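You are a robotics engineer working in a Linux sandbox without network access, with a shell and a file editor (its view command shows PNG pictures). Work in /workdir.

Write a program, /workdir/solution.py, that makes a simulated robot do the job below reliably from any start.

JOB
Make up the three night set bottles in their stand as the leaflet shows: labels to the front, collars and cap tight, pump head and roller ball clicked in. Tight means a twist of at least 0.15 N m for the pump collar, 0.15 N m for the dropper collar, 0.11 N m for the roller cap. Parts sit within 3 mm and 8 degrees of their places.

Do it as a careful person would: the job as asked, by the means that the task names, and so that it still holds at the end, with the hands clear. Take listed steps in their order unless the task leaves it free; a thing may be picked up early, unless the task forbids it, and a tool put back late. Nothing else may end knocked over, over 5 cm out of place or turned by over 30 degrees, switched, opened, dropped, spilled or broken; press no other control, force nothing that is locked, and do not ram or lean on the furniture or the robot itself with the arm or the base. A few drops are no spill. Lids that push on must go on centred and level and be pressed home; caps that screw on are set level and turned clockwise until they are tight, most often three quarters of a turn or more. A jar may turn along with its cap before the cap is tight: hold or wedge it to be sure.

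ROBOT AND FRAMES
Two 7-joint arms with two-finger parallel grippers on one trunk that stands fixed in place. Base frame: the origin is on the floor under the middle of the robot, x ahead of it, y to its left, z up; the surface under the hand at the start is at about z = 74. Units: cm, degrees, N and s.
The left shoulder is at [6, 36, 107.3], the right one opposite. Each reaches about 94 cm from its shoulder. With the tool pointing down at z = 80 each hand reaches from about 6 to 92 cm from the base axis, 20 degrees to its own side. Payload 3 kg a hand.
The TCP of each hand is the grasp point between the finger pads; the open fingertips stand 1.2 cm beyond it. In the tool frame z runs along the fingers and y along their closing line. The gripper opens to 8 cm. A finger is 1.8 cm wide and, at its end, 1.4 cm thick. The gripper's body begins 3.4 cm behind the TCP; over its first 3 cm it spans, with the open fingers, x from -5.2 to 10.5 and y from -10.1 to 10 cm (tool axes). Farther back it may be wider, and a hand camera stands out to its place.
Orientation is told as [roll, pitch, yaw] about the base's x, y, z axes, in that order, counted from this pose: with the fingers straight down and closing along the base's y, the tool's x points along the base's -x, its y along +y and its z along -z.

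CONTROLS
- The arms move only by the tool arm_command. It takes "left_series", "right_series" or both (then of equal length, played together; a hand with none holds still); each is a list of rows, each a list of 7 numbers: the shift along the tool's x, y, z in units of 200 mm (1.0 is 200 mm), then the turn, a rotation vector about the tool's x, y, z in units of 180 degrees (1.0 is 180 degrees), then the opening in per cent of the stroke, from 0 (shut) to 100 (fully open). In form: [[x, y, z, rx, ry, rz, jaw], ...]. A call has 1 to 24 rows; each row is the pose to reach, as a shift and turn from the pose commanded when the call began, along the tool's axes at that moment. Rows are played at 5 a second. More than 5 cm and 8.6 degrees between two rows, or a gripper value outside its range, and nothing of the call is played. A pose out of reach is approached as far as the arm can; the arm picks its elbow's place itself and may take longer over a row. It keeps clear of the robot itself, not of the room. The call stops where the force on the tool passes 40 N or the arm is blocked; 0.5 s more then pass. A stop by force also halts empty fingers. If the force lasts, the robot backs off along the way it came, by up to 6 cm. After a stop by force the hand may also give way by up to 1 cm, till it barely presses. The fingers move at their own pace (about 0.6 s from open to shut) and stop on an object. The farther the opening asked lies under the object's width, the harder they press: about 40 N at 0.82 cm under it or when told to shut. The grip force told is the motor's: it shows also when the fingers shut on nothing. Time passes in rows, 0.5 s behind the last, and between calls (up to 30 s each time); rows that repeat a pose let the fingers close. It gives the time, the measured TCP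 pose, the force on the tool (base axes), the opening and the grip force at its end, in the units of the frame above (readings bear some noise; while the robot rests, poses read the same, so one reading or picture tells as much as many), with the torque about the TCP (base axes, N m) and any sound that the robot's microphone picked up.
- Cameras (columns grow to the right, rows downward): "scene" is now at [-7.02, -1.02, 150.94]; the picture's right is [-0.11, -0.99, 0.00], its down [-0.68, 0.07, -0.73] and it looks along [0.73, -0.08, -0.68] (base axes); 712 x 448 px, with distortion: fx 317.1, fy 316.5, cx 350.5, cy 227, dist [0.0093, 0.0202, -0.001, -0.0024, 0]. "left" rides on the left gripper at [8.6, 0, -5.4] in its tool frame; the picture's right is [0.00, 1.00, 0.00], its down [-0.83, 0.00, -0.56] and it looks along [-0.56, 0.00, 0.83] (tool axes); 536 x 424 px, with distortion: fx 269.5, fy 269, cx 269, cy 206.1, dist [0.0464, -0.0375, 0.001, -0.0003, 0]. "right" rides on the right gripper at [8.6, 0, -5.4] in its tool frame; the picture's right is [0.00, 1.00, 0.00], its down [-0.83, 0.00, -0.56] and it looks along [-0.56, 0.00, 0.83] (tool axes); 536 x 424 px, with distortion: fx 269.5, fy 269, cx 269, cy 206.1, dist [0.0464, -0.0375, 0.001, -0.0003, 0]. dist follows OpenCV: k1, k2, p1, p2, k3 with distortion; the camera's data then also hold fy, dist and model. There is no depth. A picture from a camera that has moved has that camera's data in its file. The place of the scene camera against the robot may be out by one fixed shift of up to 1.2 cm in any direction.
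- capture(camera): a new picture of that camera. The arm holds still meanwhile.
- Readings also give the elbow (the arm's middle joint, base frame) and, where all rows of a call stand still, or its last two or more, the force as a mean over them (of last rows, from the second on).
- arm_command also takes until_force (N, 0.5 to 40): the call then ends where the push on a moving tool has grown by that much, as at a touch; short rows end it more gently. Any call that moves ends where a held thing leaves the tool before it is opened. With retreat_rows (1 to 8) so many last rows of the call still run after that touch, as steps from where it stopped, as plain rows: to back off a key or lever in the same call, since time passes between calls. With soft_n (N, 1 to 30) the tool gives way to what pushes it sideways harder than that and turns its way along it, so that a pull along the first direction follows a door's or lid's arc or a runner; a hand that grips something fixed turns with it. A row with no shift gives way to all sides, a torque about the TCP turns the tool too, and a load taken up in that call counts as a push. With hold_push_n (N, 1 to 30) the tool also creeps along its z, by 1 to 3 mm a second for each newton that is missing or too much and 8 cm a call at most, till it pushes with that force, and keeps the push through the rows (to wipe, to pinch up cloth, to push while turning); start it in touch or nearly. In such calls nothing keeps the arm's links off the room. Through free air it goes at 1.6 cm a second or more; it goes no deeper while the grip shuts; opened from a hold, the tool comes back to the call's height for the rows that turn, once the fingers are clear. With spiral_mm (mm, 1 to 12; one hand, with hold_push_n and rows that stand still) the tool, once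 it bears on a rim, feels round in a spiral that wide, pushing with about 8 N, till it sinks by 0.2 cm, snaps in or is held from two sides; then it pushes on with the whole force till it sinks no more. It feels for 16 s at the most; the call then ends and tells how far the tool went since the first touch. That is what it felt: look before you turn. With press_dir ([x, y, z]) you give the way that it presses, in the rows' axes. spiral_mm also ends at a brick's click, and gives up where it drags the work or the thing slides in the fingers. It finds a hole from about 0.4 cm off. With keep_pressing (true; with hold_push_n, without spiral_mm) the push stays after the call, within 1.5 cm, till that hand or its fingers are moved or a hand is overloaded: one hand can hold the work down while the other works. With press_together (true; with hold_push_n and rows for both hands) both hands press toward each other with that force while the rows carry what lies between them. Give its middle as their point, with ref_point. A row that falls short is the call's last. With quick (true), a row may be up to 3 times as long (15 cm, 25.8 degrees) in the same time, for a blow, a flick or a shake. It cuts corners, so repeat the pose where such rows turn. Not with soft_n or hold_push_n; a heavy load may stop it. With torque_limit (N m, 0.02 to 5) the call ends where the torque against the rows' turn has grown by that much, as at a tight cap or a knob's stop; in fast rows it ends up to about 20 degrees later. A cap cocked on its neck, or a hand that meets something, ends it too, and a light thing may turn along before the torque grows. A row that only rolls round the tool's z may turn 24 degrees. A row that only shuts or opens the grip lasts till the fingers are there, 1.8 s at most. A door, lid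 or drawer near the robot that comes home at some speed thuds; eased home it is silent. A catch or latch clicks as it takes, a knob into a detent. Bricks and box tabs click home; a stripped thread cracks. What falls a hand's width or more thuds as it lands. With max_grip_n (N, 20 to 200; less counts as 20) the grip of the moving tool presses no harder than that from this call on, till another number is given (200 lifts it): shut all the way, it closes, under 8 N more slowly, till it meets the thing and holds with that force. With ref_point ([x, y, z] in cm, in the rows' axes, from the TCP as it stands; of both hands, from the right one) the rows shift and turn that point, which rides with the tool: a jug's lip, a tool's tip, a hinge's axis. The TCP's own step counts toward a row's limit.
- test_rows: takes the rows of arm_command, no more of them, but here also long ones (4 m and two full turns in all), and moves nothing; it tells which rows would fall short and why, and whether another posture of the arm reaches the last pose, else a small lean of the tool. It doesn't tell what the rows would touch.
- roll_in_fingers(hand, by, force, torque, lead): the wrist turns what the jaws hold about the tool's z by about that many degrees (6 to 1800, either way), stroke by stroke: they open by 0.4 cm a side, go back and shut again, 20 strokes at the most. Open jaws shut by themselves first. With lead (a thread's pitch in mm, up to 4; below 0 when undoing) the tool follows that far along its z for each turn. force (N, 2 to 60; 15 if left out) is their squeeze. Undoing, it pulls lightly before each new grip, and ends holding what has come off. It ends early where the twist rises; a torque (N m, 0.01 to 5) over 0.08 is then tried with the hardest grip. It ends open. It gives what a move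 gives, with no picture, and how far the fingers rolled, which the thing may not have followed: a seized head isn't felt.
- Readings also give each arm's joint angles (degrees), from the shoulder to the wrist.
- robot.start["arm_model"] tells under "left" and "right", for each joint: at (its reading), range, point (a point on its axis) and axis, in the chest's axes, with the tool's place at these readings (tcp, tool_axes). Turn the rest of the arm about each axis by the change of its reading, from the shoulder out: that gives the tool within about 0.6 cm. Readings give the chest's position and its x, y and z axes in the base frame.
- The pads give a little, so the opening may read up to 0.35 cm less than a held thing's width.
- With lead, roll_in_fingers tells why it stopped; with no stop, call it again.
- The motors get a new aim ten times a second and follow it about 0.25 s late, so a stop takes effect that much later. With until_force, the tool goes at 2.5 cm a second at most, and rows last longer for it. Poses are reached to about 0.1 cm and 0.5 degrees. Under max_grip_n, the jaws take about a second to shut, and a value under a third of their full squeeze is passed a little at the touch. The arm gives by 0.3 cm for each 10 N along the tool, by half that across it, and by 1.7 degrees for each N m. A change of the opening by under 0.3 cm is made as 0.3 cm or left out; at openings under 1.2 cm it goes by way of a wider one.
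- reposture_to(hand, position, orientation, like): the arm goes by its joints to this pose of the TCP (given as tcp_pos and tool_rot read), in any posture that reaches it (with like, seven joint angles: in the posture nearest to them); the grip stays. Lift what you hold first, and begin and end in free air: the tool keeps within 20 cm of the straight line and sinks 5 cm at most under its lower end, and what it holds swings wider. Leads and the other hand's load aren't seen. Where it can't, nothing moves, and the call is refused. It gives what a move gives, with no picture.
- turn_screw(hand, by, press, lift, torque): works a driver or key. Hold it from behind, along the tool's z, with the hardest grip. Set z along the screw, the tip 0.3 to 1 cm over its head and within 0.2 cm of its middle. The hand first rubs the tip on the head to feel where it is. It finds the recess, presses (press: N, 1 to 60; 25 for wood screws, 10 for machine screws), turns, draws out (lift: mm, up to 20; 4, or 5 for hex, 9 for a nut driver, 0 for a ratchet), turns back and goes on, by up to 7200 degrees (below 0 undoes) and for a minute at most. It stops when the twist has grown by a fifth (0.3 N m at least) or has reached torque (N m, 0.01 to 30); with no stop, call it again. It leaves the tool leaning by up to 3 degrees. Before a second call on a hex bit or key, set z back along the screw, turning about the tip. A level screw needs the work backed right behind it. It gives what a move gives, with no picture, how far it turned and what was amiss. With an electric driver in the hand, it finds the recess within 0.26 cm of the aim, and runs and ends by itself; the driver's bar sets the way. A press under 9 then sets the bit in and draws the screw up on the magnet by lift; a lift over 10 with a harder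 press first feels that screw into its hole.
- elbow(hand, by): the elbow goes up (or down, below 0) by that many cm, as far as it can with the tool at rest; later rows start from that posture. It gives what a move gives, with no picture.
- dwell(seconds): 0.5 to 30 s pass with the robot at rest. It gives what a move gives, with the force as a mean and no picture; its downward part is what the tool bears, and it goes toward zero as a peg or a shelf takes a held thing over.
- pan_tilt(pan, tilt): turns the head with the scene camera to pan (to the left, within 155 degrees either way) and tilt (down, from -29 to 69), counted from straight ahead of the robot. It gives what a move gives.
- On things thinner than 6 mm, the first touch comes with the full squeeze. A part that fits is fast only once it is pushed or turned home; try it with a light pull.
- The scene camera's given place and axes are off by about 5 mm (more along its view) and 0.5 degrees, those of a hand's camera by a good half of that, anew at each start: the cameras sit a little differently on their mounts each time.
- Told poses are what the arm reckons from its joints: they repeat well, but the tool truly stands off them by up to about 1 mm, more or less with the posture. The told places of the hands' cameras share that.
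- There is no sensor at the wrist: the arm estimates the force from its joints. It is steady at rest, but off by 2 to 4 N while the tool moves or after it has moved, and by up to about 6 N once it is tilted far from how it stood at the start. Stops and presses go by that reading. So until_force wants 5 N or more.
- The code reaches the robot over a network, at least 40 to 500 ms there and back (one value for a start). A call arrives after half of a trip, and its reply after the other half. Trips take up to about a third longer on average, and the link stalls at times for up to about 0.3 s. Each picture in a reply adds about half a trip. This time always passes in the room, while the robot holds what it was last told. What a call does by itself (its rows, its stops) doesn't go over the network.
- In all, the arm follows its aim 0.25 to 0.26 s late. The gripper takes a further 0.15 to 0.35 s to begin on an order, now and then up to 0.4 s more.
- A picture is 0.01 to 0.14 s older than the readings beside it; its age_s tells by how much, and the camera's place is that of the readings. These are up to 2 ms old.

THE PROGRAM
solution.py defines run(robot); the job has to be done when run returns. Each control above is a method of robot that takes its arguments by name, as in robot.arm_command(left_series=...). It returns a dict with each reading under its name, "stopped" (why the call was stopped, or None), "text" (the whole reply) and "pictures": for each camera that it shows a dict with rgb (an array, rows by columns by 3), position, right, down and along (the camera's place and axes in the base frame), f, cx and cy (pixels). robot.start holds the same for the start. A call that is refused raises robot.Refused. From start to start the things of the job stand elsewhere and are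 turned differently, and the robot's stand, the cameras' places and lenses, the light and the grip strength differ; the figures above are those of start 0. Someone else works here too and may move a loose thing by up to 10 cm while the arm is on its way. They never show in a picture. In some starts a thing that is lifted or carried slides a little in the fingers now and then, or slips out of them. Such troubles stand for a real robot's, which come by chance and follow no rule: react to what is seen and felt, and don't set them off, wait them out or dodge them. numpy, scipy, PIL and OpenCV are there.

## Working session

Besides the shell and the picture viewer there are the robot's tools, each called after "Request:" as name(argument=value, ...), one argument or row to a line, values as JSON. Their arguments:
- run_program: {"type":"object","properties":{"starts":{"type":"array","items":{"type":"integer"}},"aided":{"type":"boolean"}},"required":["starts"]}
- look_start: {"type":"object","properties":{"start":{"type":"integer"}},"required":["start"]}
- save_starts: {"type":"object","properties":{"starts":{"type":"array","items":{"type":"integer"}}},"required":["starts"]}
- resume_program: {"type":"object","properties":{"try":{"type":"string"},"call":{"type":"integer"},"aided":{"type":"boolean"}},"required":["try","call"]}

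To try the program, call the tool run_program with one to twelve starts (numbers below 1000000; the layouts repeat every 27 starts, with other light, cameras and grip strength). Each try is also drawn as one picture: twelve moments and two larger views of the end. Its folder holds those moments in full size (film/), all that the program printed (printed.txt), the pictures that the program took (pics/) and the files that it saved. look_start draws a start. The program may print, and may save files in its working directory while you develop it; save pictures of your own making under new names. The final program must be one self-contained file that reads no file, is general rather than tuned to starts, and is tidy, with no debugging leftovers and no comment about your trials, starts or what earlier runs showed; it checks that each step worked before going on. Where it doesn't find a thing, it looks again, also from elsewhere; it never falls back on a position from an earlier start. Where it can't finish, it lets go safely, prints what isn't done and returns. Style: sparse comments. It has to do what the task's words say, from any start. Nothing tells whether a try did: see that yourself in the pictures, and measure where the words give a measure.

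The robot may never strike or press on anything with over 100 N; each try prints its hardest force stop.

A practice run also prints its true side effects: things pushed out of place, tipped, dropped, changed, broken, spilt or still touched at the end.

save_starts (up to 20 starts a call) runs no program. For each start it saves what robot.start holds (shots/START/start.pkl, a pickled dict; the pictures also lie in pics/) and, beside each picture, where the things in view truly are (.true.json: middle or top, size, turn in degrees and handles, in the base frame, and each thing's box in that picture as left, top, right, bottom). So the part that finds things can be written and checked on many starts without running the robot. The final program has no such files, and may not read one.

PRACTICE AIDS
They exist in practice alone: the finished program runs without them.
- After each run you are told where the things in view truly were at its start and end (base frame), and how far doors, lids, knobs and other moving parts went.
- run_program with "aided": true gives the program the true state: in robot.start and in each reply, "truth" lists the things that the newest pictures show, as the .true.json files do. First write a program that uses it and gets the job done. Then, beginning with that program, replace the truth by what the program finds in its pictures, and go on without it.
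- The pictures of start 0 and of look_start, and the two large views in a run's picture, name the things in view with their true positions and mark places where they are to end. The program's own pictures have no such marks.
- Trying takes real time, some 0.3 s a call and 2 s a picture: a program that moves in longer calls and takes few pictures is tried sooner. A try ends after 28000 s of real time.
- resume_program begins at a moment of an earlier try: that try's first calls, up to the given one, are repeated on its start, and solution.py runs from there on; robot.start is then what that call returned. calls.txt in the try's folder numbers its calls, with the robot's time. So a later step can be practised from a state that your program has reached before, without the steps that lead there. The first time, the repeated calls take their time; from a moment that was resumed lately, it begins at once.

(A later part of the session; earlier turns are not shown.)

```bash
cd /workdir/dev && cat core.py shapes.py
```

```text
import copy
import math

import numpy as np
import cv2
from scipy.spatial.transform import Rotation

UP = np.array([0.0, 0.0, 1.0])
TOOL_DOWN = np.diag([-1.0, 1.0, -1.0])


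def turn(rotvec):
    return cv2.Rodrigues(np.radians(np.asarray(rotvec, float)))[0]


def about_z(angle):
    return turn(UP * angle)


def unit(v):
    return v / np.maximum(np.linalg.norm(v, axis=-1, keepdims=True), 1e-9)


def wrap(angle):
    return (angle + 180) % 360 - 180


class Shape:
    """Edges and opaque solids of a thing, in its own frame.

    An edge sample with a radius stands for the silhouette of a rod of that radius."""

    def __init__(self):
        self.points, self.tangents, self.radii = np.zeros((0, 3)), np.zeros((0, 3)), np.zeros(0)
        self.boxes, self.rods = [], []

    def edge(self, points, tangents, radius):
        for r in (radius, -radius) if radius else (0,):
            self.points = np.vstack([self.points, points])
            self.tangents = np.vstack([self.tangents, np.broadcast_to(tangents, points.shape)])
            self.radii = np.r_[self.radii, np.full(len(points), r)]

    def line(self, a, b, radius=0, step=0.2):
        a, b = np.array(a, float), np.array(b, float)
        n = max(2, int(np.linalg.norm(b - a) / step + 0.37))
        self.edge(a + (b - a) * ((np.arange(n) + 0.5) / n)[:, None], unit(b - a), radius)

    def loop(self, corners, radius=0, step=0.2):
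        for a, b in zip(corners, corners[1:] + corners[:1]):
            self.line(a, b, radius, step)

    def ring(self, r, z, radius=0, at=(0, 0), n=32):
        a = np.arange(n) * 2 * np.pi / n
        c, s = np.cos(a), np.sin(a)
        self.edge(np.c_[at[0] + r * c, at[1] + r * s, np.full(n, z)], np.c_[-s, c, 0 * a], radius)

    def rod(self, r, z0, z1, at=(0, 0), rims=(True, True), step=0.15):
        self.line((*at, z0 + 0.05), (*at, z1 - 0.05), r, step)
        for z, drawn in zip((z0, z1), rims):
            if drawn:
                self.ring(r, z, at=at)
        self.rods.append((*at, r, z0, z1))

    def block(self, low, high, r, step=0.25):
        """A box whose edges are rounded by r."""
        low, high = np.array(low, float), np.array(high, float)
        ends = np.array([low + r, high - r])
        for axis in range(3):
            for i, j in ((0, 0), (0, 1), (1, 0), (1, 1)):
                a, b = ends.copy()
                u, v = (axis + 1) % 3, (axis + 2) % 3
                a[u] = b[u] = ends[i, u]
                a[v] = b[v] = ends[j, v]
                self.line(a, b, r, step)
            lo, hi = ends.copy()
            lo[axis], hi[axis] = low[axis], high[axis]
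            self.boxes.append((lo, hi))


def rectangle(x0, x1, y0, y1, z):
    return [(x0, y0, z), (x1, y0, z), (x1, y1, z), (x0, y1, z)]


def front_rectangle(half, y, z0, z1):
    return [(-half, y, z0), (half, y, z0), (half, y, z1), (-half, y, z1)]


class Body:
    def __init__(self, shape, pos, axes):
        self.shape, self.pos, self.axes = shape, np.array(pos, float), np.array(axes, float)

    def world(self, local):
        return self.pos + np.asarray(local, float) @ self.axes.T

    @property
    def yaw(self):
        return math.degrees(math.atan2(self.axes[1, 0], self.axes[0, 0]))

    def outline(self, eye):
        s = self.shape
        points, tangents = self.world(s.points), s.tangents @ self.axes.T
        to_eye = eye - points
        to_eye -= tangents * (to_eye * tangents).sum(1, keepdims=True)
        sine = np.clip(np.abs(s.radii) / np.maximum(np.linalg.norm(to_eye, axis=1), 1e-6), 0, 1)
        to_eye = unit(to_eye)
        side = np.cross(tangents, to_eye) * (s.radii * np.sqrt(1 - sine ** 2))[:, None]
        return points + side + to_eye * (np.abs(s.radii) * sine)[:, None], tangents

    def hides(self, points, eye, margin):
        """Which points this body, grown by margin, covers as seen from eye."""
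        start = (points - self.pos) @ self.axes
        way = (eye - points) @ self.axes
        way[np.abs(way) < 1e-9] = 1e-9
        hidden = np.zeros(len(points), bool)
        for low, high in self.shape.boxes:
            a, b = (low - margin - start) / way, (high + margin - start) / way
            hidden |= np.maximum(np.minimum(a, b).max(1), 0) < np.minimum(np.maximum(a, b).min(1), 1)
        flat = (way[:, :2] ** 2).sum(1)
        for x, y, r, z0, z1 in self.shape.rods:
            offset = start[:, :2] - (x, y)
            mid = -(offset * way[:, :2]).sum(1) / flat
            half = np.sqrt(np.maximum(mid ** 2 - ((offset ** 2).sum(1) - (r + margin) ** 2) / flat, 0))
            a, b = (z0 - margin - start[:, 2]) / way[:, 2], (z1 + margin - start[:, 2]) / way[:, 2]
            enter = np.maximum(np.maximum(mid - half, np.minimum(a, b)), 0)
            hidden |= enter < np.minimum(np.minimum(mid + half, np.maximum(a, b)), 1)
        return hidden


class View:
    """A picture with its camera; mount is the camera's shift (cm) and turn (degrees) in its own axes."""

    def __init__(self, picture, mount, blockers=()):
        self.rgb = np.ascontiguousarray(picture["rgb"])
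        self.told_eye = np.array(picture["position"], float)
        u, _, vt = np.linalg.svd(np.array([picture[k] for k in ("right", "down", "along")], float))
        self.told_axes = u @ vt
        self.focal = np.array([picture["f"], picture.get("fy", picture["f"])], float)
        self.centre = np.array([picture["cx"], picture["cy"]], float)
        self.dist = np.array(picture.get("dist", np.zeros(5)), float)
        self.size = np.array(self.rgb.shape[1::-1])
        self.blockers = list(blockers)
        self.tone = cv2.GaussianBlur(np.sqrt(self.rgb.astype(np.float32) + 10), (0, 0), 0.6)
        self.slopes = {}
        self.mount(mount)

    def mount(self, mount):
        self.eye = self.told_eye + mount[:3] @ self.told_axes
        self.axes = turn(mount[3:]) @ self.told_axes

    def bare(self):
        view = copy.copy(self)
        view.blockers = []
        return view

    def project(self, points):
        p = (points - self.eye) @ self.axes.T
        depth = np.maximum(p[..., 2], 1e-3)
        x, y = np.clip(p[..., 0] / depth, -1.6, 1.6), np.clip(p[..., 1] / depth, -1.2, 1.2)
        k1, k2, p1, p2, k3 = self.dist
        r2 = x * x + y * y
        gain = 1 + r2 * (k1 + r2 * (k2 + r2 * k3))
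        bent = np.stack([x * gain + 2 * p1 * x * y + p2 * (r2 + 2 * x * x),
                         y * gain + 2 * p2 * x * y + p1 * (r2 + 2 * y * y)], -1)
        bent[(p[..., 2] < 1) | (r2 > 2.2)] = 9
        return bent * self.focal + self.centre

    def rays(self, pixels):
        pixels = (np.asarray(pixels, float).reshape(-1, 1, 2) - self.centre) / self.focal
        flat = cv2.undistortPoints(pixels, np.eye(3), self.dist)[:, 0]
        return np.c_[flat, np.ones(len(flat))] @ self.axes

    def on_level(self, pixels, z):
        rays = self.rays(pixels)
        return self.eye + rays * ((z - self.eye[2]) / np.minimum(rays[:, 2:], -1e-3))

    def inside(self, pixels, border=3):
        return ((pixels > border) & (pixels < self.size - 1 - border)).all(-1)

    def sample(self, image, pixels):
        grid = pixels.reshape(len(pixels), -1, 2).astype(np.float32)
        values = cv2.remap(image, grid, None, cv2.INTER_LINEAR, borderMode=cv2.BORDER_REPLICATE)
        return values.reshape(pixels.shape[:-1] + image.shape[2:])

    def edges_of(self, body, others=()):
        """Indices, pixels and normals of the body's edge samples that are in plain sight."""
        points, tangents = body.outline(self.eye)
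        pixels = self.project(points)
        along = (self.project(points + 0.02 * tangents) - pixels) / 0.02
        scale = self.focal[0] / np.linalg.norm(points - self.eye, axis=1)
        seen = self.inside(pixels) & (np.linalg.norm(along, axis=1) > 0.3 * scale)
        seen &= ~body.hides(points, self.eye, -0.012)
        for other in others:
            if other is not body:
                seen &= ~other.hides(points, self.eye, -0.012)
        for blocker in self.blockers:
            if blocker.shape is not body.shape:
                seen &= ~blocker.hides(points, self.eye, 0.1)
        index = np.flatnonzero(seen)
        return index, pixels[index], unit(along[index]) @ np.array([[0, 1.0], [-1, 0]])

    def edge_score(self, body, shifts, blur=1.0, others=(), most=160):
        """How well the body's edges would lie on the picture's at each shift, and how many were tried."""
        if blur not in self.slopes:
            smooth = cv2.GaussianBlur(self.tone, (0, 0), blur)
            gx, gy = (cv2.Sobel(smooth, -1, k, 1 - k, scale=(0.6 + blur) / 8) for k in (1, 0))
            self.slopes[blur] = np.dstack([(gx * gx - gy * gy).sum(2), (2 * gx * gy).sum(2)])
        index, _, normals = self.edges_of(body, others)
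        count = len(index)
        if count < 5:
            return np.zeros(len(shifts)), 0
        some = np.unique(np.linspace(0, count - 1, most).astype(int))
        (nx, ny), points = normals[some].T, body.outline(self.eye)[0][index[some]]
        scores = []
        for part in np.array_split(shifts, len(shifts) // 2000 + 1):
            pixels = self.project(points + part[:, None])
            slope = self.sample(self.slopes[blur], pixels)
            across = np.sqrt(np.maximum(slope[..., 0] * (nx * nx - ny * ny) + slope[..., 1] * 2 * nx * ny, 0))
            scores.append((across / (across + 0.6) * self.inside(pixels)).mean(1))
        return np.concatenate(scores), count

    def nearest_edges(self, pixels, normals, reach):
        """Offset along each normal to the likeliest edge within reach, and that edge's strength."""
        steps = np.arange(-reach - 1.5, reach + 1.6, 0.5)
        line = pixels[:, None] + normals[:, None] * steps[:, None]
        sideways = normals[:, None, ::-1] * (1, -1)
        profile = sum(self.sample(self.tone, line + k * sideways) for k in (-1, 0, 1)) / 3
        slope = np.linalg.norm(profile[:, 2:] - profile[:, :-2], axis=2)
        left, mid, right = slope[:, :-2], slope[:, 1:-1], slope[:, 2:]
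        steps = steps[2:-2]
        score = np.where((mid >= left) & (mid > right), np.minimum(mid, 1.5) * np.exp(-(steps / reach) ** 2), 0)
        pick = np.arange(len(pixels)), score.argmax(1)
        left, mid, right = left[pick], mid[pick], right[pick]
        offset = steps[pick[1]] + 0.25 * (right - left) / np.maximum(2 * mid - left - right, 1e-6)
        return offset, np.where(score[pick] > 0, mid, 0)


def adjust(place, spread, pairs, others=(), reaches=(6, 4, 3, 2, 2, 1.5)):
    """Moves the parameters that place() applies till the bodies' edges lie on those in the views.

    Returns the parameters and the share of the edge samples that were matched."""
    spread = np.asarray(spread, float)
    x = np.zeros(len(spread))
    share = 0.0
    for reach in reaches:
        place(x)
        found = []
        for view, body in pairs:
            index, pixels, normals = view.edges_of(body, others)
            if len(index):
                offset, strength = view.nearest_edges(pixels, normals, reach)
                found.append((view, body, index, pixels, normals, offset, strength))
        if not found:
            return x, 0.0
        offset = np.concatenate([f[5] for f in found])
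        trust = np.clip((np.concatenate([f[6] for f in found]) - 0.15) / 0.5, 0, 1)
        slopes = np.zeros((len(offset), len(x)))
        for k, step in enumerate(np.eye(len(x)) * 1e-3):
            place(x + step)
            slopes[:, k] = np.concatenate([((view.project(body.outline(view.eye)[0][index]) - pixels) * normals).sum(1)
                                           for view, body, index, pixels, normals, _, _ in found]) / 1e-3
        change = np.zeros(len(x))
        for _ in range(6):
            weight = trust / (1 + ((offset - slopes @ change) / (0.3 * reach)) ** 2) ** 2
            change = np.linalg.solve(slopes.T @ (slopes * weight[:, None]) + np.diag(spread ** -2),
                                     slopes.T @ (weight * offset) - x / spread ** 2)
        x = x + change
        share = float(np.mean((np.abs(offset - slopes @ change) < 0.8) * trust))
    place(x)
    return x, share


def grid(spans, step):
    """Shifts within the given half spans, or (low, high) pairs, along three axes."""
    spans = [span if np.ndim(span) else (-span, span) for span in spans]
    ticks = [np.arange(math.ceil(low / step - 1e-6), math.floor(high / step + 1e-6) + 1) * step for low, high in spans]
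    return np.stack(np.meshgrid(*ticks, indexing="ij"), -1).reshape(-1, 3)


def scores_at(pairs, shifts, blur=1.0, others=()):
    tried = [view.edge_score(body, shifts, blur, others) for view, body in pairs]
    return sum(score * count for score, count in tried) / max(sum(count for _, count in tried), 1)


STAND_TOP, STAND_HALF, POCKET_FLOOR, TRAY_FLOOR = 2.8, (10.0, 3.8), 0.4, 0.4
# pocket's place along the stand, half width, shoulder, neck radius, bore radius, height, label (half width, foot, top)
BOTTLES = {"lotion bottle": (-6.4, 1.9, 8.6, 1.2, 0.72, 10.0, (1.52, 2.37, 7.21)),
           "serum bottle": (0.0, 1.6, 6.6, 0.89, 0.57, 8.0, (1.22, 2.39, 6.03)),
           "eye gel bottle": (6.0, 1.3, 5.8, 0.79, 0.52, 7.2, (0.92, 2.37, 5.23))}
# outer radius, height, radius of the hole
CAPS = {"pump collar": (1.6, 1.75, 0.62), "dropper collar": (1.3, 1.8, 0.62), "roller cap": (1.2, 3.15, 0)}


def make_shapes():
    """The things as the leaflet draws them: z up, the front along -y. Inserts count from their seating face."""
    shapes = {}
    s = shapes["stand"] = Shape()
    hx, hy = STAND_HALF
    s.loop(rectangle(-hx + 0.02, hx - 0.02, -hy, hy, STAND_TOP), step=0.4)
    s.loop(front_rectangle(4.52, -hy, 0.89, 2.31), step=0.4)
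    s.boxes.append((np.array([-hx, -hy, 0]), np.array([hx, hy, STAND_TOP])))
    for name, (at, half, shoulder, neck, bore, height, (label, foot, top)) in BOTTLES.items():
        pocket = half + 0.045
        shapes["stand"].loop(rectangle(at - pocket, at + pocket, -pocket, pocket, STAND_TOP))
        s = shapes[name] = Shape()
        s.block((-half + 0.015, -half + 0.015, 0), (half - 0.015, half - 0.015, shoulder), 0.25)
        s.rod(neck, shoulder, height - 0.04, rims=(False, True))
        s.ring(bore, height - 0.04)
        s.loop(front_rectangle(label, -half - 0.005, foot, top))
    for name, (radius, height, hole) in CAPS.items():
        s = shapes[name] = Shape()
        s.rod(radius, 0, height)
        if hole:
            s.ring(hole, height)
    s = shapes["pump stem"] = Shape()
    s.rod(1.14, 0, 0.2)
    s.rod(0.6, 0.2, 1.4, rims=(False, True))
    s.rod(0.28, 1.4, 2.6, rims=(False, True))
    s.rod(0.55, -3.0, 0, rims=(False, False))
    s.rod(0.17, -7.8, -3.5, rims=(False, False))
    s = shapes["pipette"] = Shape()
    s.rod(0.83, 0, 0.12, rims=(True, False))
    s.rod(0.59, 0.12, 2.6, rims=(False, False))
    s.ring(0.001, 2.6, 0.59, n=8)
    s.rod(0.3, -5.2, 0, rims=(False, False))
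    s = shapes["roller ball"] = Shape()
    s.rod(0.755, 0, 0.88)
    s.ring(0.45, 0.88)
    s.rod(0.52, -0.8, 0, rims=(True, False))
    s = shapes["pump head"] = Shape()
    s.rod(0.9, 0, 1.72)
    s.block((-0.35, -2.39, 1.15), (0.35, -0.8, 1.7), 0.08, 0.15)
    s = shapes["pad"] = Shape()
    for x, z, end in ((0.87, 0.85, 1.3), (0.87, -0.65, 0.83), (-0.87, -0.65, 0.83)):
        s.line((x, 0.25, z), (x, end, z), step=0.1)
    s.line((0.87, 0.93, -0.55), (0.87, 0.93, 0.75), step=0.1)
    s.line((0.87, 1.415, -0.45), (0.87, 1.415, 0.75), step=0.1)
    s = shapes["finger"] = Shape()
    for low, high in (((-0.9, -0.03, -0.65), (0.9, 1.4, 0.9)), ((-0.9, 0.9, -1.6), (0.9, 2.1, -0.65)),
                      ((-1.0, 1.3, -2.4), (1.0, 2.8, -1.5)), ((-1.1, 1.4, -5), (1.1, 3.3, -2.3))):
        s.boxes.append((np.array(low), np.array(high)))
    return shapes


SHAPES = make_shapes()


def fit(body, views, shift, tilt=0.0, spin=0.0, others=(), frame=np.eye(3), pivot=(0, 0, 0), reaches=(6, 4, 3, 2, 2, 1.5)):
    """Refines a body's pose; shift (cm) and tilt, spin (degrees) are the doubts along and about the frame's axes."""
    point, axes = body.world(pivot), body.axes.copy()

    def place(x):
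        body.axes = turn(frame @ x[3:]) @ axes
        body.pos = point + frame @ x[:3] - body.axes @ pivot

    spread = np.maximum(np.r_[np.broadcast_to(shift, 3), np.broadcast_to(tilt, 2), spin], 1e-4)
    return adjust(place, spread, [(view, body) for view in views], others, reaches)[1]
```

```bash
cd /workdir/dev && cat arm.py calib.py dbg.py exp1.py off.py lv.py
```

```text
class Trouble(Exception):
    pass


def tool_axes(yaw=0.0, pitch=0.0):
    return about_z(yaw) @ turn([0, pitch, 0]) @ TOOL_DOWN


def rotvec(matrix):
    return Rotation.from_matrix(matrix).as_rotvec(degrees=True)


class Arm:
    def __init__(self, robot, readings, side):
        self.robot, self.readings, self.side = robot, readings, side
        self.sign = 1 if side == "left" else -1
        self.opening = 8.0
        self.mount = np.zeros(6)
        picture = robot.start["pictures"][side]
        self.eye_in_tool = (picture["position"] - self.pos) @ self.axes

    pos = property(lambda self: np.array(self.readings[self.side + "_tcp_pos"], float))
    force = property(lambda self: np.array(self.readings[self.side + "_ft_force"], float))
    gap = property(lambda self: self.readings[self.side + "_finger_gap"])

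    @property
    def axes(self):
        return Rotation.from_euler("xyz", self.readings[self.side + "_tool_rot"], degrees=True).as_matrix() @ TOOL_DOWN

    @property
    def yaw(self):
        return math.degrees(math.atan2(-self.axes[0, 1], self.axes[1, 1]))

    def call(self, control, **arguments):
        reply = getattr(self.robot, control)(**arguments)
        self.readings.update(reply)
        return reply

    def play(self, steps, **options):
        """Plays (shift, turn) steps given in base axes, counted from the present pose."""
        axes = self.axes
        rows = [[*map(float, np.asarray(shift) @ axes / 20), *map(float, np.asarray(spin) @ axes / 180),
                 float(np.clip(self.opening / 0.08, 0, 100))] for shift, spin in steps]
        return self.call("arm_command", **{self.side + "_series": rows}, **options)

    def stay(self, rows=2, **options):
        return self.play([(np.zeros(3), np.zeros(3))] * rows, **options)

    def shift(self, shift, step=1.0, **options):
        shift = np.asarray(shift, float)
        n = int(np.clip(math.ceil(np.linalg.norm(shift) / step), 1, 24))
        return self.play([(shift * (i + 1) / n, np.zeros(3)) for i in range(n)], **options)

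    def move(self, pos, axes=None, step=4.0, **options):
        pos = np.asarray(pos, float)
        axes = self.axes if axes is None else axes
        shift, spin = pos - self.pos, rotvec(axes @ self.axes.T)
        n = math.ceil(max(np.linalg.norm(shift) / step, np.linalg.norm(spin) / 7.5) * 1.3 + 0.01)
        if n > 24:
            self.move(self.pos + shift / 2, turn(spin / 2) @ self.axes, step, **options)
            return self.move(pos, axes, step, **options)
        t = np.arange(1, n + 1) / n
        t = t - 0.3 * np.sin(2 * np.pi * t) / (2 * np.pi)
        reply = self.play([(shift * k, spin * k) for k in t], **options)
        if reply["stopped"] and not options:
            raise Trouble(f"the {self.side} arm was stopped: {reply['stopped']}")
        return reply

    def settle(self, pos, axes, point=(0, 0, 0), within=0.025):
        """Works off the joints' play till a point of the tool stands where the pose wants it."""
        goal = pos + axes @ point
        for _ in range(10):
            miss, spin = goal - self.pos - self.axes @ point, rotvec(axes @ self.axes.T)
            if np.linalg.norm(miss[:2]) < within and abs(miss[2]) < 2.5 * within and np.abs(spin).max() < 0.55:
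                break
            spin = np.where(np.abs(spin) > 0.3, 0.6 * spin, 0)
            gain = 0.9 if np.linalg.norm(miss) > 0.2 else 0.6
            self.play([(gain * miss - np.cross(np.radians(spin), self.axes @ point), spin)] * 2)
        return np.linalg.norm((goal - self.pos - self.axes @ point)[:2])

    def open(self, gap):
        self.opening = min(gap, 8.0)
        self.stay(3)

    def grip(self, force):
        self.opening = 0.0
        self.stay(4, max_grip_n=force)

    def fingers(self, shape):
        return [Body(SHAPES[shape], self.pos + self.axes[:, 1] * k * self.gap / 2, self.axes * (1, k, 1)) for k in (1, -1)]

    def look(self):
        picture = self.call("capture", camera=self.side)["pictures"][self.side]
        view = View(dict(picture, position=self.pos + self.axes @ self.eye_in_tool), self.mount, self.fingers("finger"))
        view.pads = self.fingers("pad")
        return view

    def look_at(self, point, distance, yaw=0.0, pitch=0.0):
        axes = tool_axes(yaw, pitch)
        self.move(point - axes @ (np.array([-0.45, 0, 0.893]) * distance + self.eye_in_tool), axes)
        return self.look()


def snap(body, views, spans, step, turns=((0, 0, 0),), others=(), frame=np.eye(3), pivot=(0, 0, 0)):
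    """Moves the body to the best of a grid of shifts and turns, given in the frame's axes."""
    point, shifts, best = body.world(pivot), grid(spans, step) @ frame.T, (-1, None, None)
    pixel = np.linalg.norm(point - views[0].eye) / views[0].focal[0]
    blur = float(np.clip(round(step / pixel) / 2, 1, 4))
    for spin in turns:
        axes = turn(frame @ spin) @ body.axes
        trial = Body(body.shape, point - axes @ pivot, axes)
        scores = scores_at([(view, trial) for view in views], shifts, blur, [o for o in others if o is not body])
        if scores.max() > best[0]:
            best = scores.max(), trial.pos + shifts[scores.argmax()], axes
    score, body.pos, body.axes = best
    return score


def spins(span, step):
    return [(0, 0, angle) for angle in np.arange(-span, span + 1e-6, step)]


def calibrate_on_pads(arm, view):
    """Finds where the camera really sits from the open fingers in its picture."""
    bare = view.bare()
    bare.mount(np.zeros(6))
    shifts = grid((0.9, 0.9, 1.1), 0.06)
    scores = scores_at([(bare, pad) for pad in view.pads], -shifts @ bare.axes, 1.0)
    start = np.r_[shifts[scores.argmax()], 0, 0, 0]
    x, share = adjust(lambda x: bare.mount(start + np.r_[x, 0, 0, 0]), [0.3] * 3, [(bare, pad) for pad in view.pads], (), (3, 2, 2, 1.5))
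    arm.mount = start + np.r_[x, 0, 0, 0]
    view.mount(arm.mount)
    return share


def calibrate_on_stand(arm, views, stand, others=()):
    """Refines the camera's mount and the stand's pose together, from views round the stand."""
    bare = [view.bare() for view in views]
    pos, axes, start = stand.pos.copy(), stand.axes.copy(), arm.mount.copy()

    def place(x):
        for view in views + bare:
            view.mount(start + x[:6])
        stand.pos, stand.axes = pos + x[6:9], about_z(x[9]) @ axes

    pairs = [(view, stand) for view in views] + [(view, pad) for view in bare for pad in view.pads]
    x, share = adjust(place, [0.3] * 3 + [0.4] * 3 + [0.5] * 3 + [3], pairs, others, (6, 4, 4, 3, 3, 2, 2, 1.5))
    arm.mount = start + x[:6]
    return share


import pickle as _pk
np.set_printoptions(suppress=True, linewidth=200, precision=3)
_LOG = open("log.txt", "w")
_N = [0]
_TR = {}
NAMES={'bottle stand':'stand','dropper pipette':'pipette'}
def log(*a):
    print(f"[{_N[0]}]", *a, file=_LOG, flush=True)
_call = Arm.call
def _dcall(self, control, **k):
    r = _call(self, control, **k); _N[0] += 1
    t = r.get("truth")
    if t:
        for x in (t if isinstance(t, list) else t["things"]): _TR[NAMES.get(x["name"], x["name"])] = x
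    opts = {a: b for a, b in k.items() if not a.endswith("_series")}
    extra = [l for l in r["text"].split("\n") if not l.startswith(("t:", "left_", "right_", "chest", "head pan", "left joints", "right joints", "pictures"))]
    if control != "capture":
        log(f"  {r['t']:.0f}s {self.side[0]} {control[:4]}{len(k.get(self.side + '_series', []))} {opts or ''} p{self.pos} r{r[self.side + '_tool_rot']} F{r[self.side + '_ft_force']} Tz{r[self.side + '_ft_torque'][2]} g{self.gap}/{r[self.side + '_grasp_force']}", *extra)
    else:
        p = r["pictures"][k["camera"]]
        _pk.dump((dict(p, rgb=cv2.imencode(".png", p["rgb"])[1]), {a: b for a, b in self.readings.items() if a not in ("pictures", "text", "arm_model")}, self.side, self.mount, self.eye_in_tool), open(f"v{_N[0]:04d}.pkl", "wb"))
        log("  capture", k["camera"])
    return r
Arm.call = _dcall
def truth_body(name):
    t = _TR[name]; p = np.array(t["centre"], float); p[2] = t["foot_top_z"][0]; R = about_z(t["yaw"])
    if name == "pump head": p += R @ [0, .75, 0]
    p[2] += {"pump stem": 7.8, "pipette": 6.0, "roller ball": .8}.get(name, 0)
    return Body(SHAPES[name], p, R)
def seed_truth(robot):
    t = robot.start.get("truth") or []
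    for x in (t if isinstance(t, list) else t["things"]): _TR[NAMES.get(x["name"], x["name"])] = x


def calibrate(arm, stand):
    top = stand.world((0, 0, STAND_TOP))
    views = [arm.look_at(top, d, yaw, pitch) for d, yaw, pitch in ((26, 0, 0), (20, -75 * arm.sign, 0), (20, 40 * arm.sign, -15))]
    pos, axes, m0 = stand.pos.copy(), stand.axes.copy(), arm.mount.copy()
    def place(x):
        for v in views: v.mount(m0 + x[:6])
        stand.pos, stand.axes = pos + x[6:9], about_z(x[9]) @ axes
    blk = [v.blockers for v in views]
    for v in views: v.blockers = []
    x, sh = adjust(place, [.3] * 3 + [.02] * 3 + [1e-4] * 4, [(v, p) for v in views for p in v.pads], (), (12, 8, 5, 3, 2)); m0 = m0 + x[:6]
    for v, b in zip(views, blk): v.blockers = b
    fit(stand, views, .5, 0, 3); pos, axes = stand.pos.copy(), stand.axes.copy()
    class NB:
        pass
    import copy
    pv = [copy.copy(v) for v in views]
    for v in pv: v.blockers = []
    views2 = views; views = views + pv
    x, sh = adjust(place, [.3] * 3 + [.3] * 3 + [.5] * 3 + [3], [(v, p) for v in pv for p in v.pads] + [(v, stand) for v in views2], (), (4, 3, 2, 2, 1.5))
    arm.mount = m0 + x[:6]
    log("calib", arm.side, arm.mount, sh, stand.pos, stand.yaw)


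def run(robot):
    seed_truth(robot)
    readings = dict(robot.start)
    L, R = Arm(robot, readings, "left"), Arm(robot, readings, "right")
    def home(a):
        a.move([*a.pos[:2], max(a.pos[2], 97)]); a.opening = 8; a.move([50, 42 * a.sign, 102], tool_axes())
    home(L); home(R)
    stand, level = {}, {}
    for a in (R, L):
        stand[a] = truth_body("stand"); calibrate(a, stand[a]); level[a] = stand[a].pos[2] - 74; home(a)
    placed = {}

    def pick(a, name, height, yaw, width, force, rnd=True):
        b = truth_body(name); b.pos[2] += level[a]
        a.opening = 8
        a.move([*a.pos[:2], max(a.pos[2], 95)])
        c = b.world((0, 0, height)); d = max(16, (89.5 - c[2] + 5.4) / .893)
        others = [Body(SHAPES["finger"], [0,0,0], np.eye(3))]
        if name in ("pump stem", "pipette", "roller ball"):
            t = Shape(); t.rods.append((0, 0, {"pump stem": .95, "pipette": .8, "roller ball": .95}[name], -9, -.02)); others = [Body(t, b.pos, np.eye(3))]
        vs = [a.look_at(c, d, yaw - 60 * (1 if yaw > 0 else -1)), a.look_at(c, d, yaw)]
        p0 = b.pos.copy()
        sh = fit(b, vs, (.5, .5, .1), 0, 0 if rnd else 3, others)
        log("PICK", name, "share", sh, b.pos, "d", b.pos - p0, b.yaw)
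        axes = tool_axes(yaw if rnd else yaw + wrap(b.yaw - _TR[name]["yaw"])); p = b.world((0, 0, height))
        a.opening = width + 1.6
        a.move([p[0], p[1], a.pos[2]], axes); a.move(p, axes, 2.5); a.settle(p, axes)
        before = (b.pos - a.pos) @ a.axes
        a.grip(force)
        hp, ha = (b.pos - a.pos) @ a.axes, a.axes.T @ b.axes
        hp[1] = 0
        a.shift([0, 0, 2], .5); a.move([*p[:2], 96], step=3)
        v = a.look(); h = Body(b.shape, a.pos + a.axes @ hp, a.axes @ ha)
        sh = fit(h, [v], (.1, .1, .1), (.5, 2), 0 if rnd else 1, frame=a.axes, pivot=(0, 0, height))
        hp2, ha2 = (h.pos - a.pos) @ a.axes, a.axes.T @ h.axes
        log("HELD", name, before, hp, "seen", hp2, rotvec(ha2 @ ha.T), sh, "gap", a.gap)
        return hp2, ha2

    def hover(a, held, pos, axes, lead, lift=.2):
        hp, ha = held
        A = axes @ ha.T; P = pos - A @ hp + UP * lift
        a.move([P[0], P[1], a.pos[2]], A, 3); a.move(P + UP * .6, A, 2); a.shift(P - a.pos, .3)
        log("settle", a.settle(P, A, hp + ha @ lead))

    def put_bottle(a, name, yaw_off):
        at, half, sh, neck, bore, H, _ = BOTTLES[name]
        held = pick(a, name, sh - .9, _TR[name]["yaw"] + 90 + yaw_off, 2 * half, 30, False)
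        s = stand[a]; top = s.world((at, 0, STAND_TOP))
        hover(a, held, top, s.axes, np.zeros(3))
        v = a.look(); h = Body(SHAPES[name], a.pos + a.axes @ held[0], a.axes @ held[1]); s2 = Body(s.shape, s.pos, s.axes)
        sh2 = fit(s2, [v], (.2, .2, .01), 0, 1, [h] + list(placed.values()), reaches=(3, 2, 1.5)); log("stand at hover", s2.pos - s.pos, s2.yaw - s.yaw, sh2)
        z0 = a.pos[2]
        a.shift([0, 0, -1.0], .1, until_force=6)
        if z0 - a.pos[2] < .7: a.stay(2, hold_push_n=8, spiral_mm=3)
        a.shift([0, 0, -2.2], .12, until_force=6)
        h = Body(SHAPES[name], a.pos + a.axes @ held[0], a.axes @ held[1]); log("PUT", name, (h.pos - s.pos) @ s.axes)
        a.open(2 * half + .8); a.shift([0, 0, 4], 1); a.move([*a.pos[:2], 92])
        v = a.look(); h.axes = s.axes.copy(); sh = fit(h, [v], (.1, .1, .1), 0, 1, [s] + list(placed.values())); log("seen", (h.pos - s.pos) @ s.axes, sh, _TR[name])
        placed[name] = h

    put_bottle(L, "lotion bottle", 0); home(L)
    put_bottle(R, "serum bottle", 90); home(R)
    put_bottle(L, "eye gel bottle", 0)
    # pump stem
    a = L; s = stand[a]; bt = placed["lotion bottle"]; mouth = bt.world((0, 0, 10))
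    held = pick(a, "pump stem", 1.5, 0, 1.2, 20)
    hover(a, held, mouth + UP * 7.8, tool_axes() @ TOOL_DOWN @ about_z(_TR["pump stem"]["yaw"]), np.array([0, 0, -4.]))
    a.shift([0, 0, -7], .4, until_force=6); a.shift([0, 0, -1.5], .1, until_force=6)
    log("PUT stem", a.pos + a.axes @ held[0] - mouth)
    a.open(3); a.shift([0, 0, 4], 1); a.look(); log(_TR["pump stem"])
    held = pick(a, "pump collar", 1.7, 0, 3.2, 20)
    hover(a, held, mouth + UP * 2.6, about_z(_TR["pump collar"]["yaw"]), np.zeros(3))
    a.shift([0, 0, -2], .2, until_force=6); a.look(); a.shift([0, 0, -2.2], .1, until_force=6)
    log("PUT collar", a.pos + a.axes @ held[0] - mouth); a.look(); log(_TR["pump collar"])
    for i in range(3):
        a.call("roll_in_fingers", hand=a.side, by=360, force=15, torque=.2, lead=3); a.opening = a.gap; a.look(); log(_TR["pump collar"])
        if "tight" in readings["text"] or "twist" in readings["text"]: break
    a.open(5); a.shift([0, 0, 6], 1); a.look()
# offline loader of program parts
import pickle,glob,os,sys,time
exec(''.join(open('/workdir/dev/'+f).read() for f in PARTS))
from lv import loadv
from mont import mont
np.set_printoptions(suppress=True,linewidth=200,precision=3)
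class FakeArm(Arm):
    def __init__(s,st,side,mount=None,eye=(8.6,0,-5.4)): s.readings=st; s.side=side; s.sign=1 if side=='left' else -1; s.mount=np.zeros(6) if mount is None else mount; s.eye_in_tool=np.array(eye)
    def call(s,c,**k): return {'pictures':{s.side:s.pic}}
def getview(run,n,mount=None):
    run=glob.glob('/workdir/runs/'+run+'*')[0]
    p,st,side,m,eye=loadv(run,n); a=FakeArm(st,side,m if mount is None else mount,eye); a.pic=p; v=a.look(); v.arm=a; return v
def oldview(f,side,mount=None):
    p,tr,st=pickle.load(open(f,'rb')); st['truth']=tr; a=FakeArm(st,side,mount); a.pic=p; v=a.look(); v.arm=a; return v
NAMES={'bottle stand':'stand','dropper pipette':'pipette'}
def truths(st):
    t=st['truth']; out={}
    for x in (t if isinstance(t,list) else t['things']):
        n=NAMES.get(x['name'],x['name']); p=np.array(x['centre'],float); p[2]=x['foot_top_z'][0]; R=about_z(x['yaw'])
        if n=='pump head': p+=R@[0,.75,0]
        p[2]+={'pump stem':7.8,'pipette':6.0,'roller ball':.8}.get(n,0); out[n]=Body(SHAPES.get(n),p,R)
    return out
def draw(view,bodies,others=(),scale=3,crop=None,gamma=.7):
    im=(255*(view.rgb[...,::-1]/255.)**gamma).astype(np.uint8)
    im=cv2.resize(im,None,fx=scale,fy=scale,interpolation=cv2.INTER_CUBIC); allp=[np.zeros((0,2))]
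    for b in bodies:
        i,px,n=view.edges_of(b,others); allp.append(px)
        for q in px: cv2.circle(im,tuple(np.round(((q+.5)*scale-.5)*8).astype(int)),6,(0,255,255),-1,cv2.LINE_AA,3)
    if crop:
        a=np.vstack(allp); c=(a.min(0)+a.max(0))/2 if len(a) else view.size/2
        x,y=np.clip(c-np.array(crop)/2,0,view.size-crop).astype(int)
        im=im[y*scale:(y+crop[1])*scale,x*scale:(x+crop[0])*scale]
    return cv2.rotate(im,cv2.ROTATE_180)
import sys,pickle,glob,numpy as np,cv2
from mont import mont
def loadv(run,n):
    p,st,side,mount,eye=pickle.load(open(f'{run}/v{n:04d}.pkl','rb')); p['rgb']=cv2.imdecode(p['rgb'],1); return p,st,side,mount,eye
if __name__=='__main__':
    import argparse
    a=argparse.ArgumentParser(); a.add_argument('run'); a.add_argument('n',nargs='+',type=int); a.add_argument('-c',type=int,default=4); a.add_argument('-s',type=float,default=1.5); a.add_argument('-g',type=float,default=.65); a.add_argument('--crop',type=int,nargs=4,default=[130,40,410,330]); a.add_argument('-o',default='/workdir/m.png')
    a=a.parse_args(); run=glob.glob('/workdir/runs/'+a.run+'*')[0]; ims=[]
    for n in a.n:
        im=cv2.rotate(loadv(run,n)[0]['rgb'][...,::-1],cv2.ROTATE_180)[a.crop[1]:a.crop[3],a.crop[0]:a.crop[2]].copy(); cv2.putText(im,str(n),(3,12),0,.4,(0,255,255)); ims.append(im)
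    mont(ims,a.o,a.c,a.s,gamma=a.g)
```

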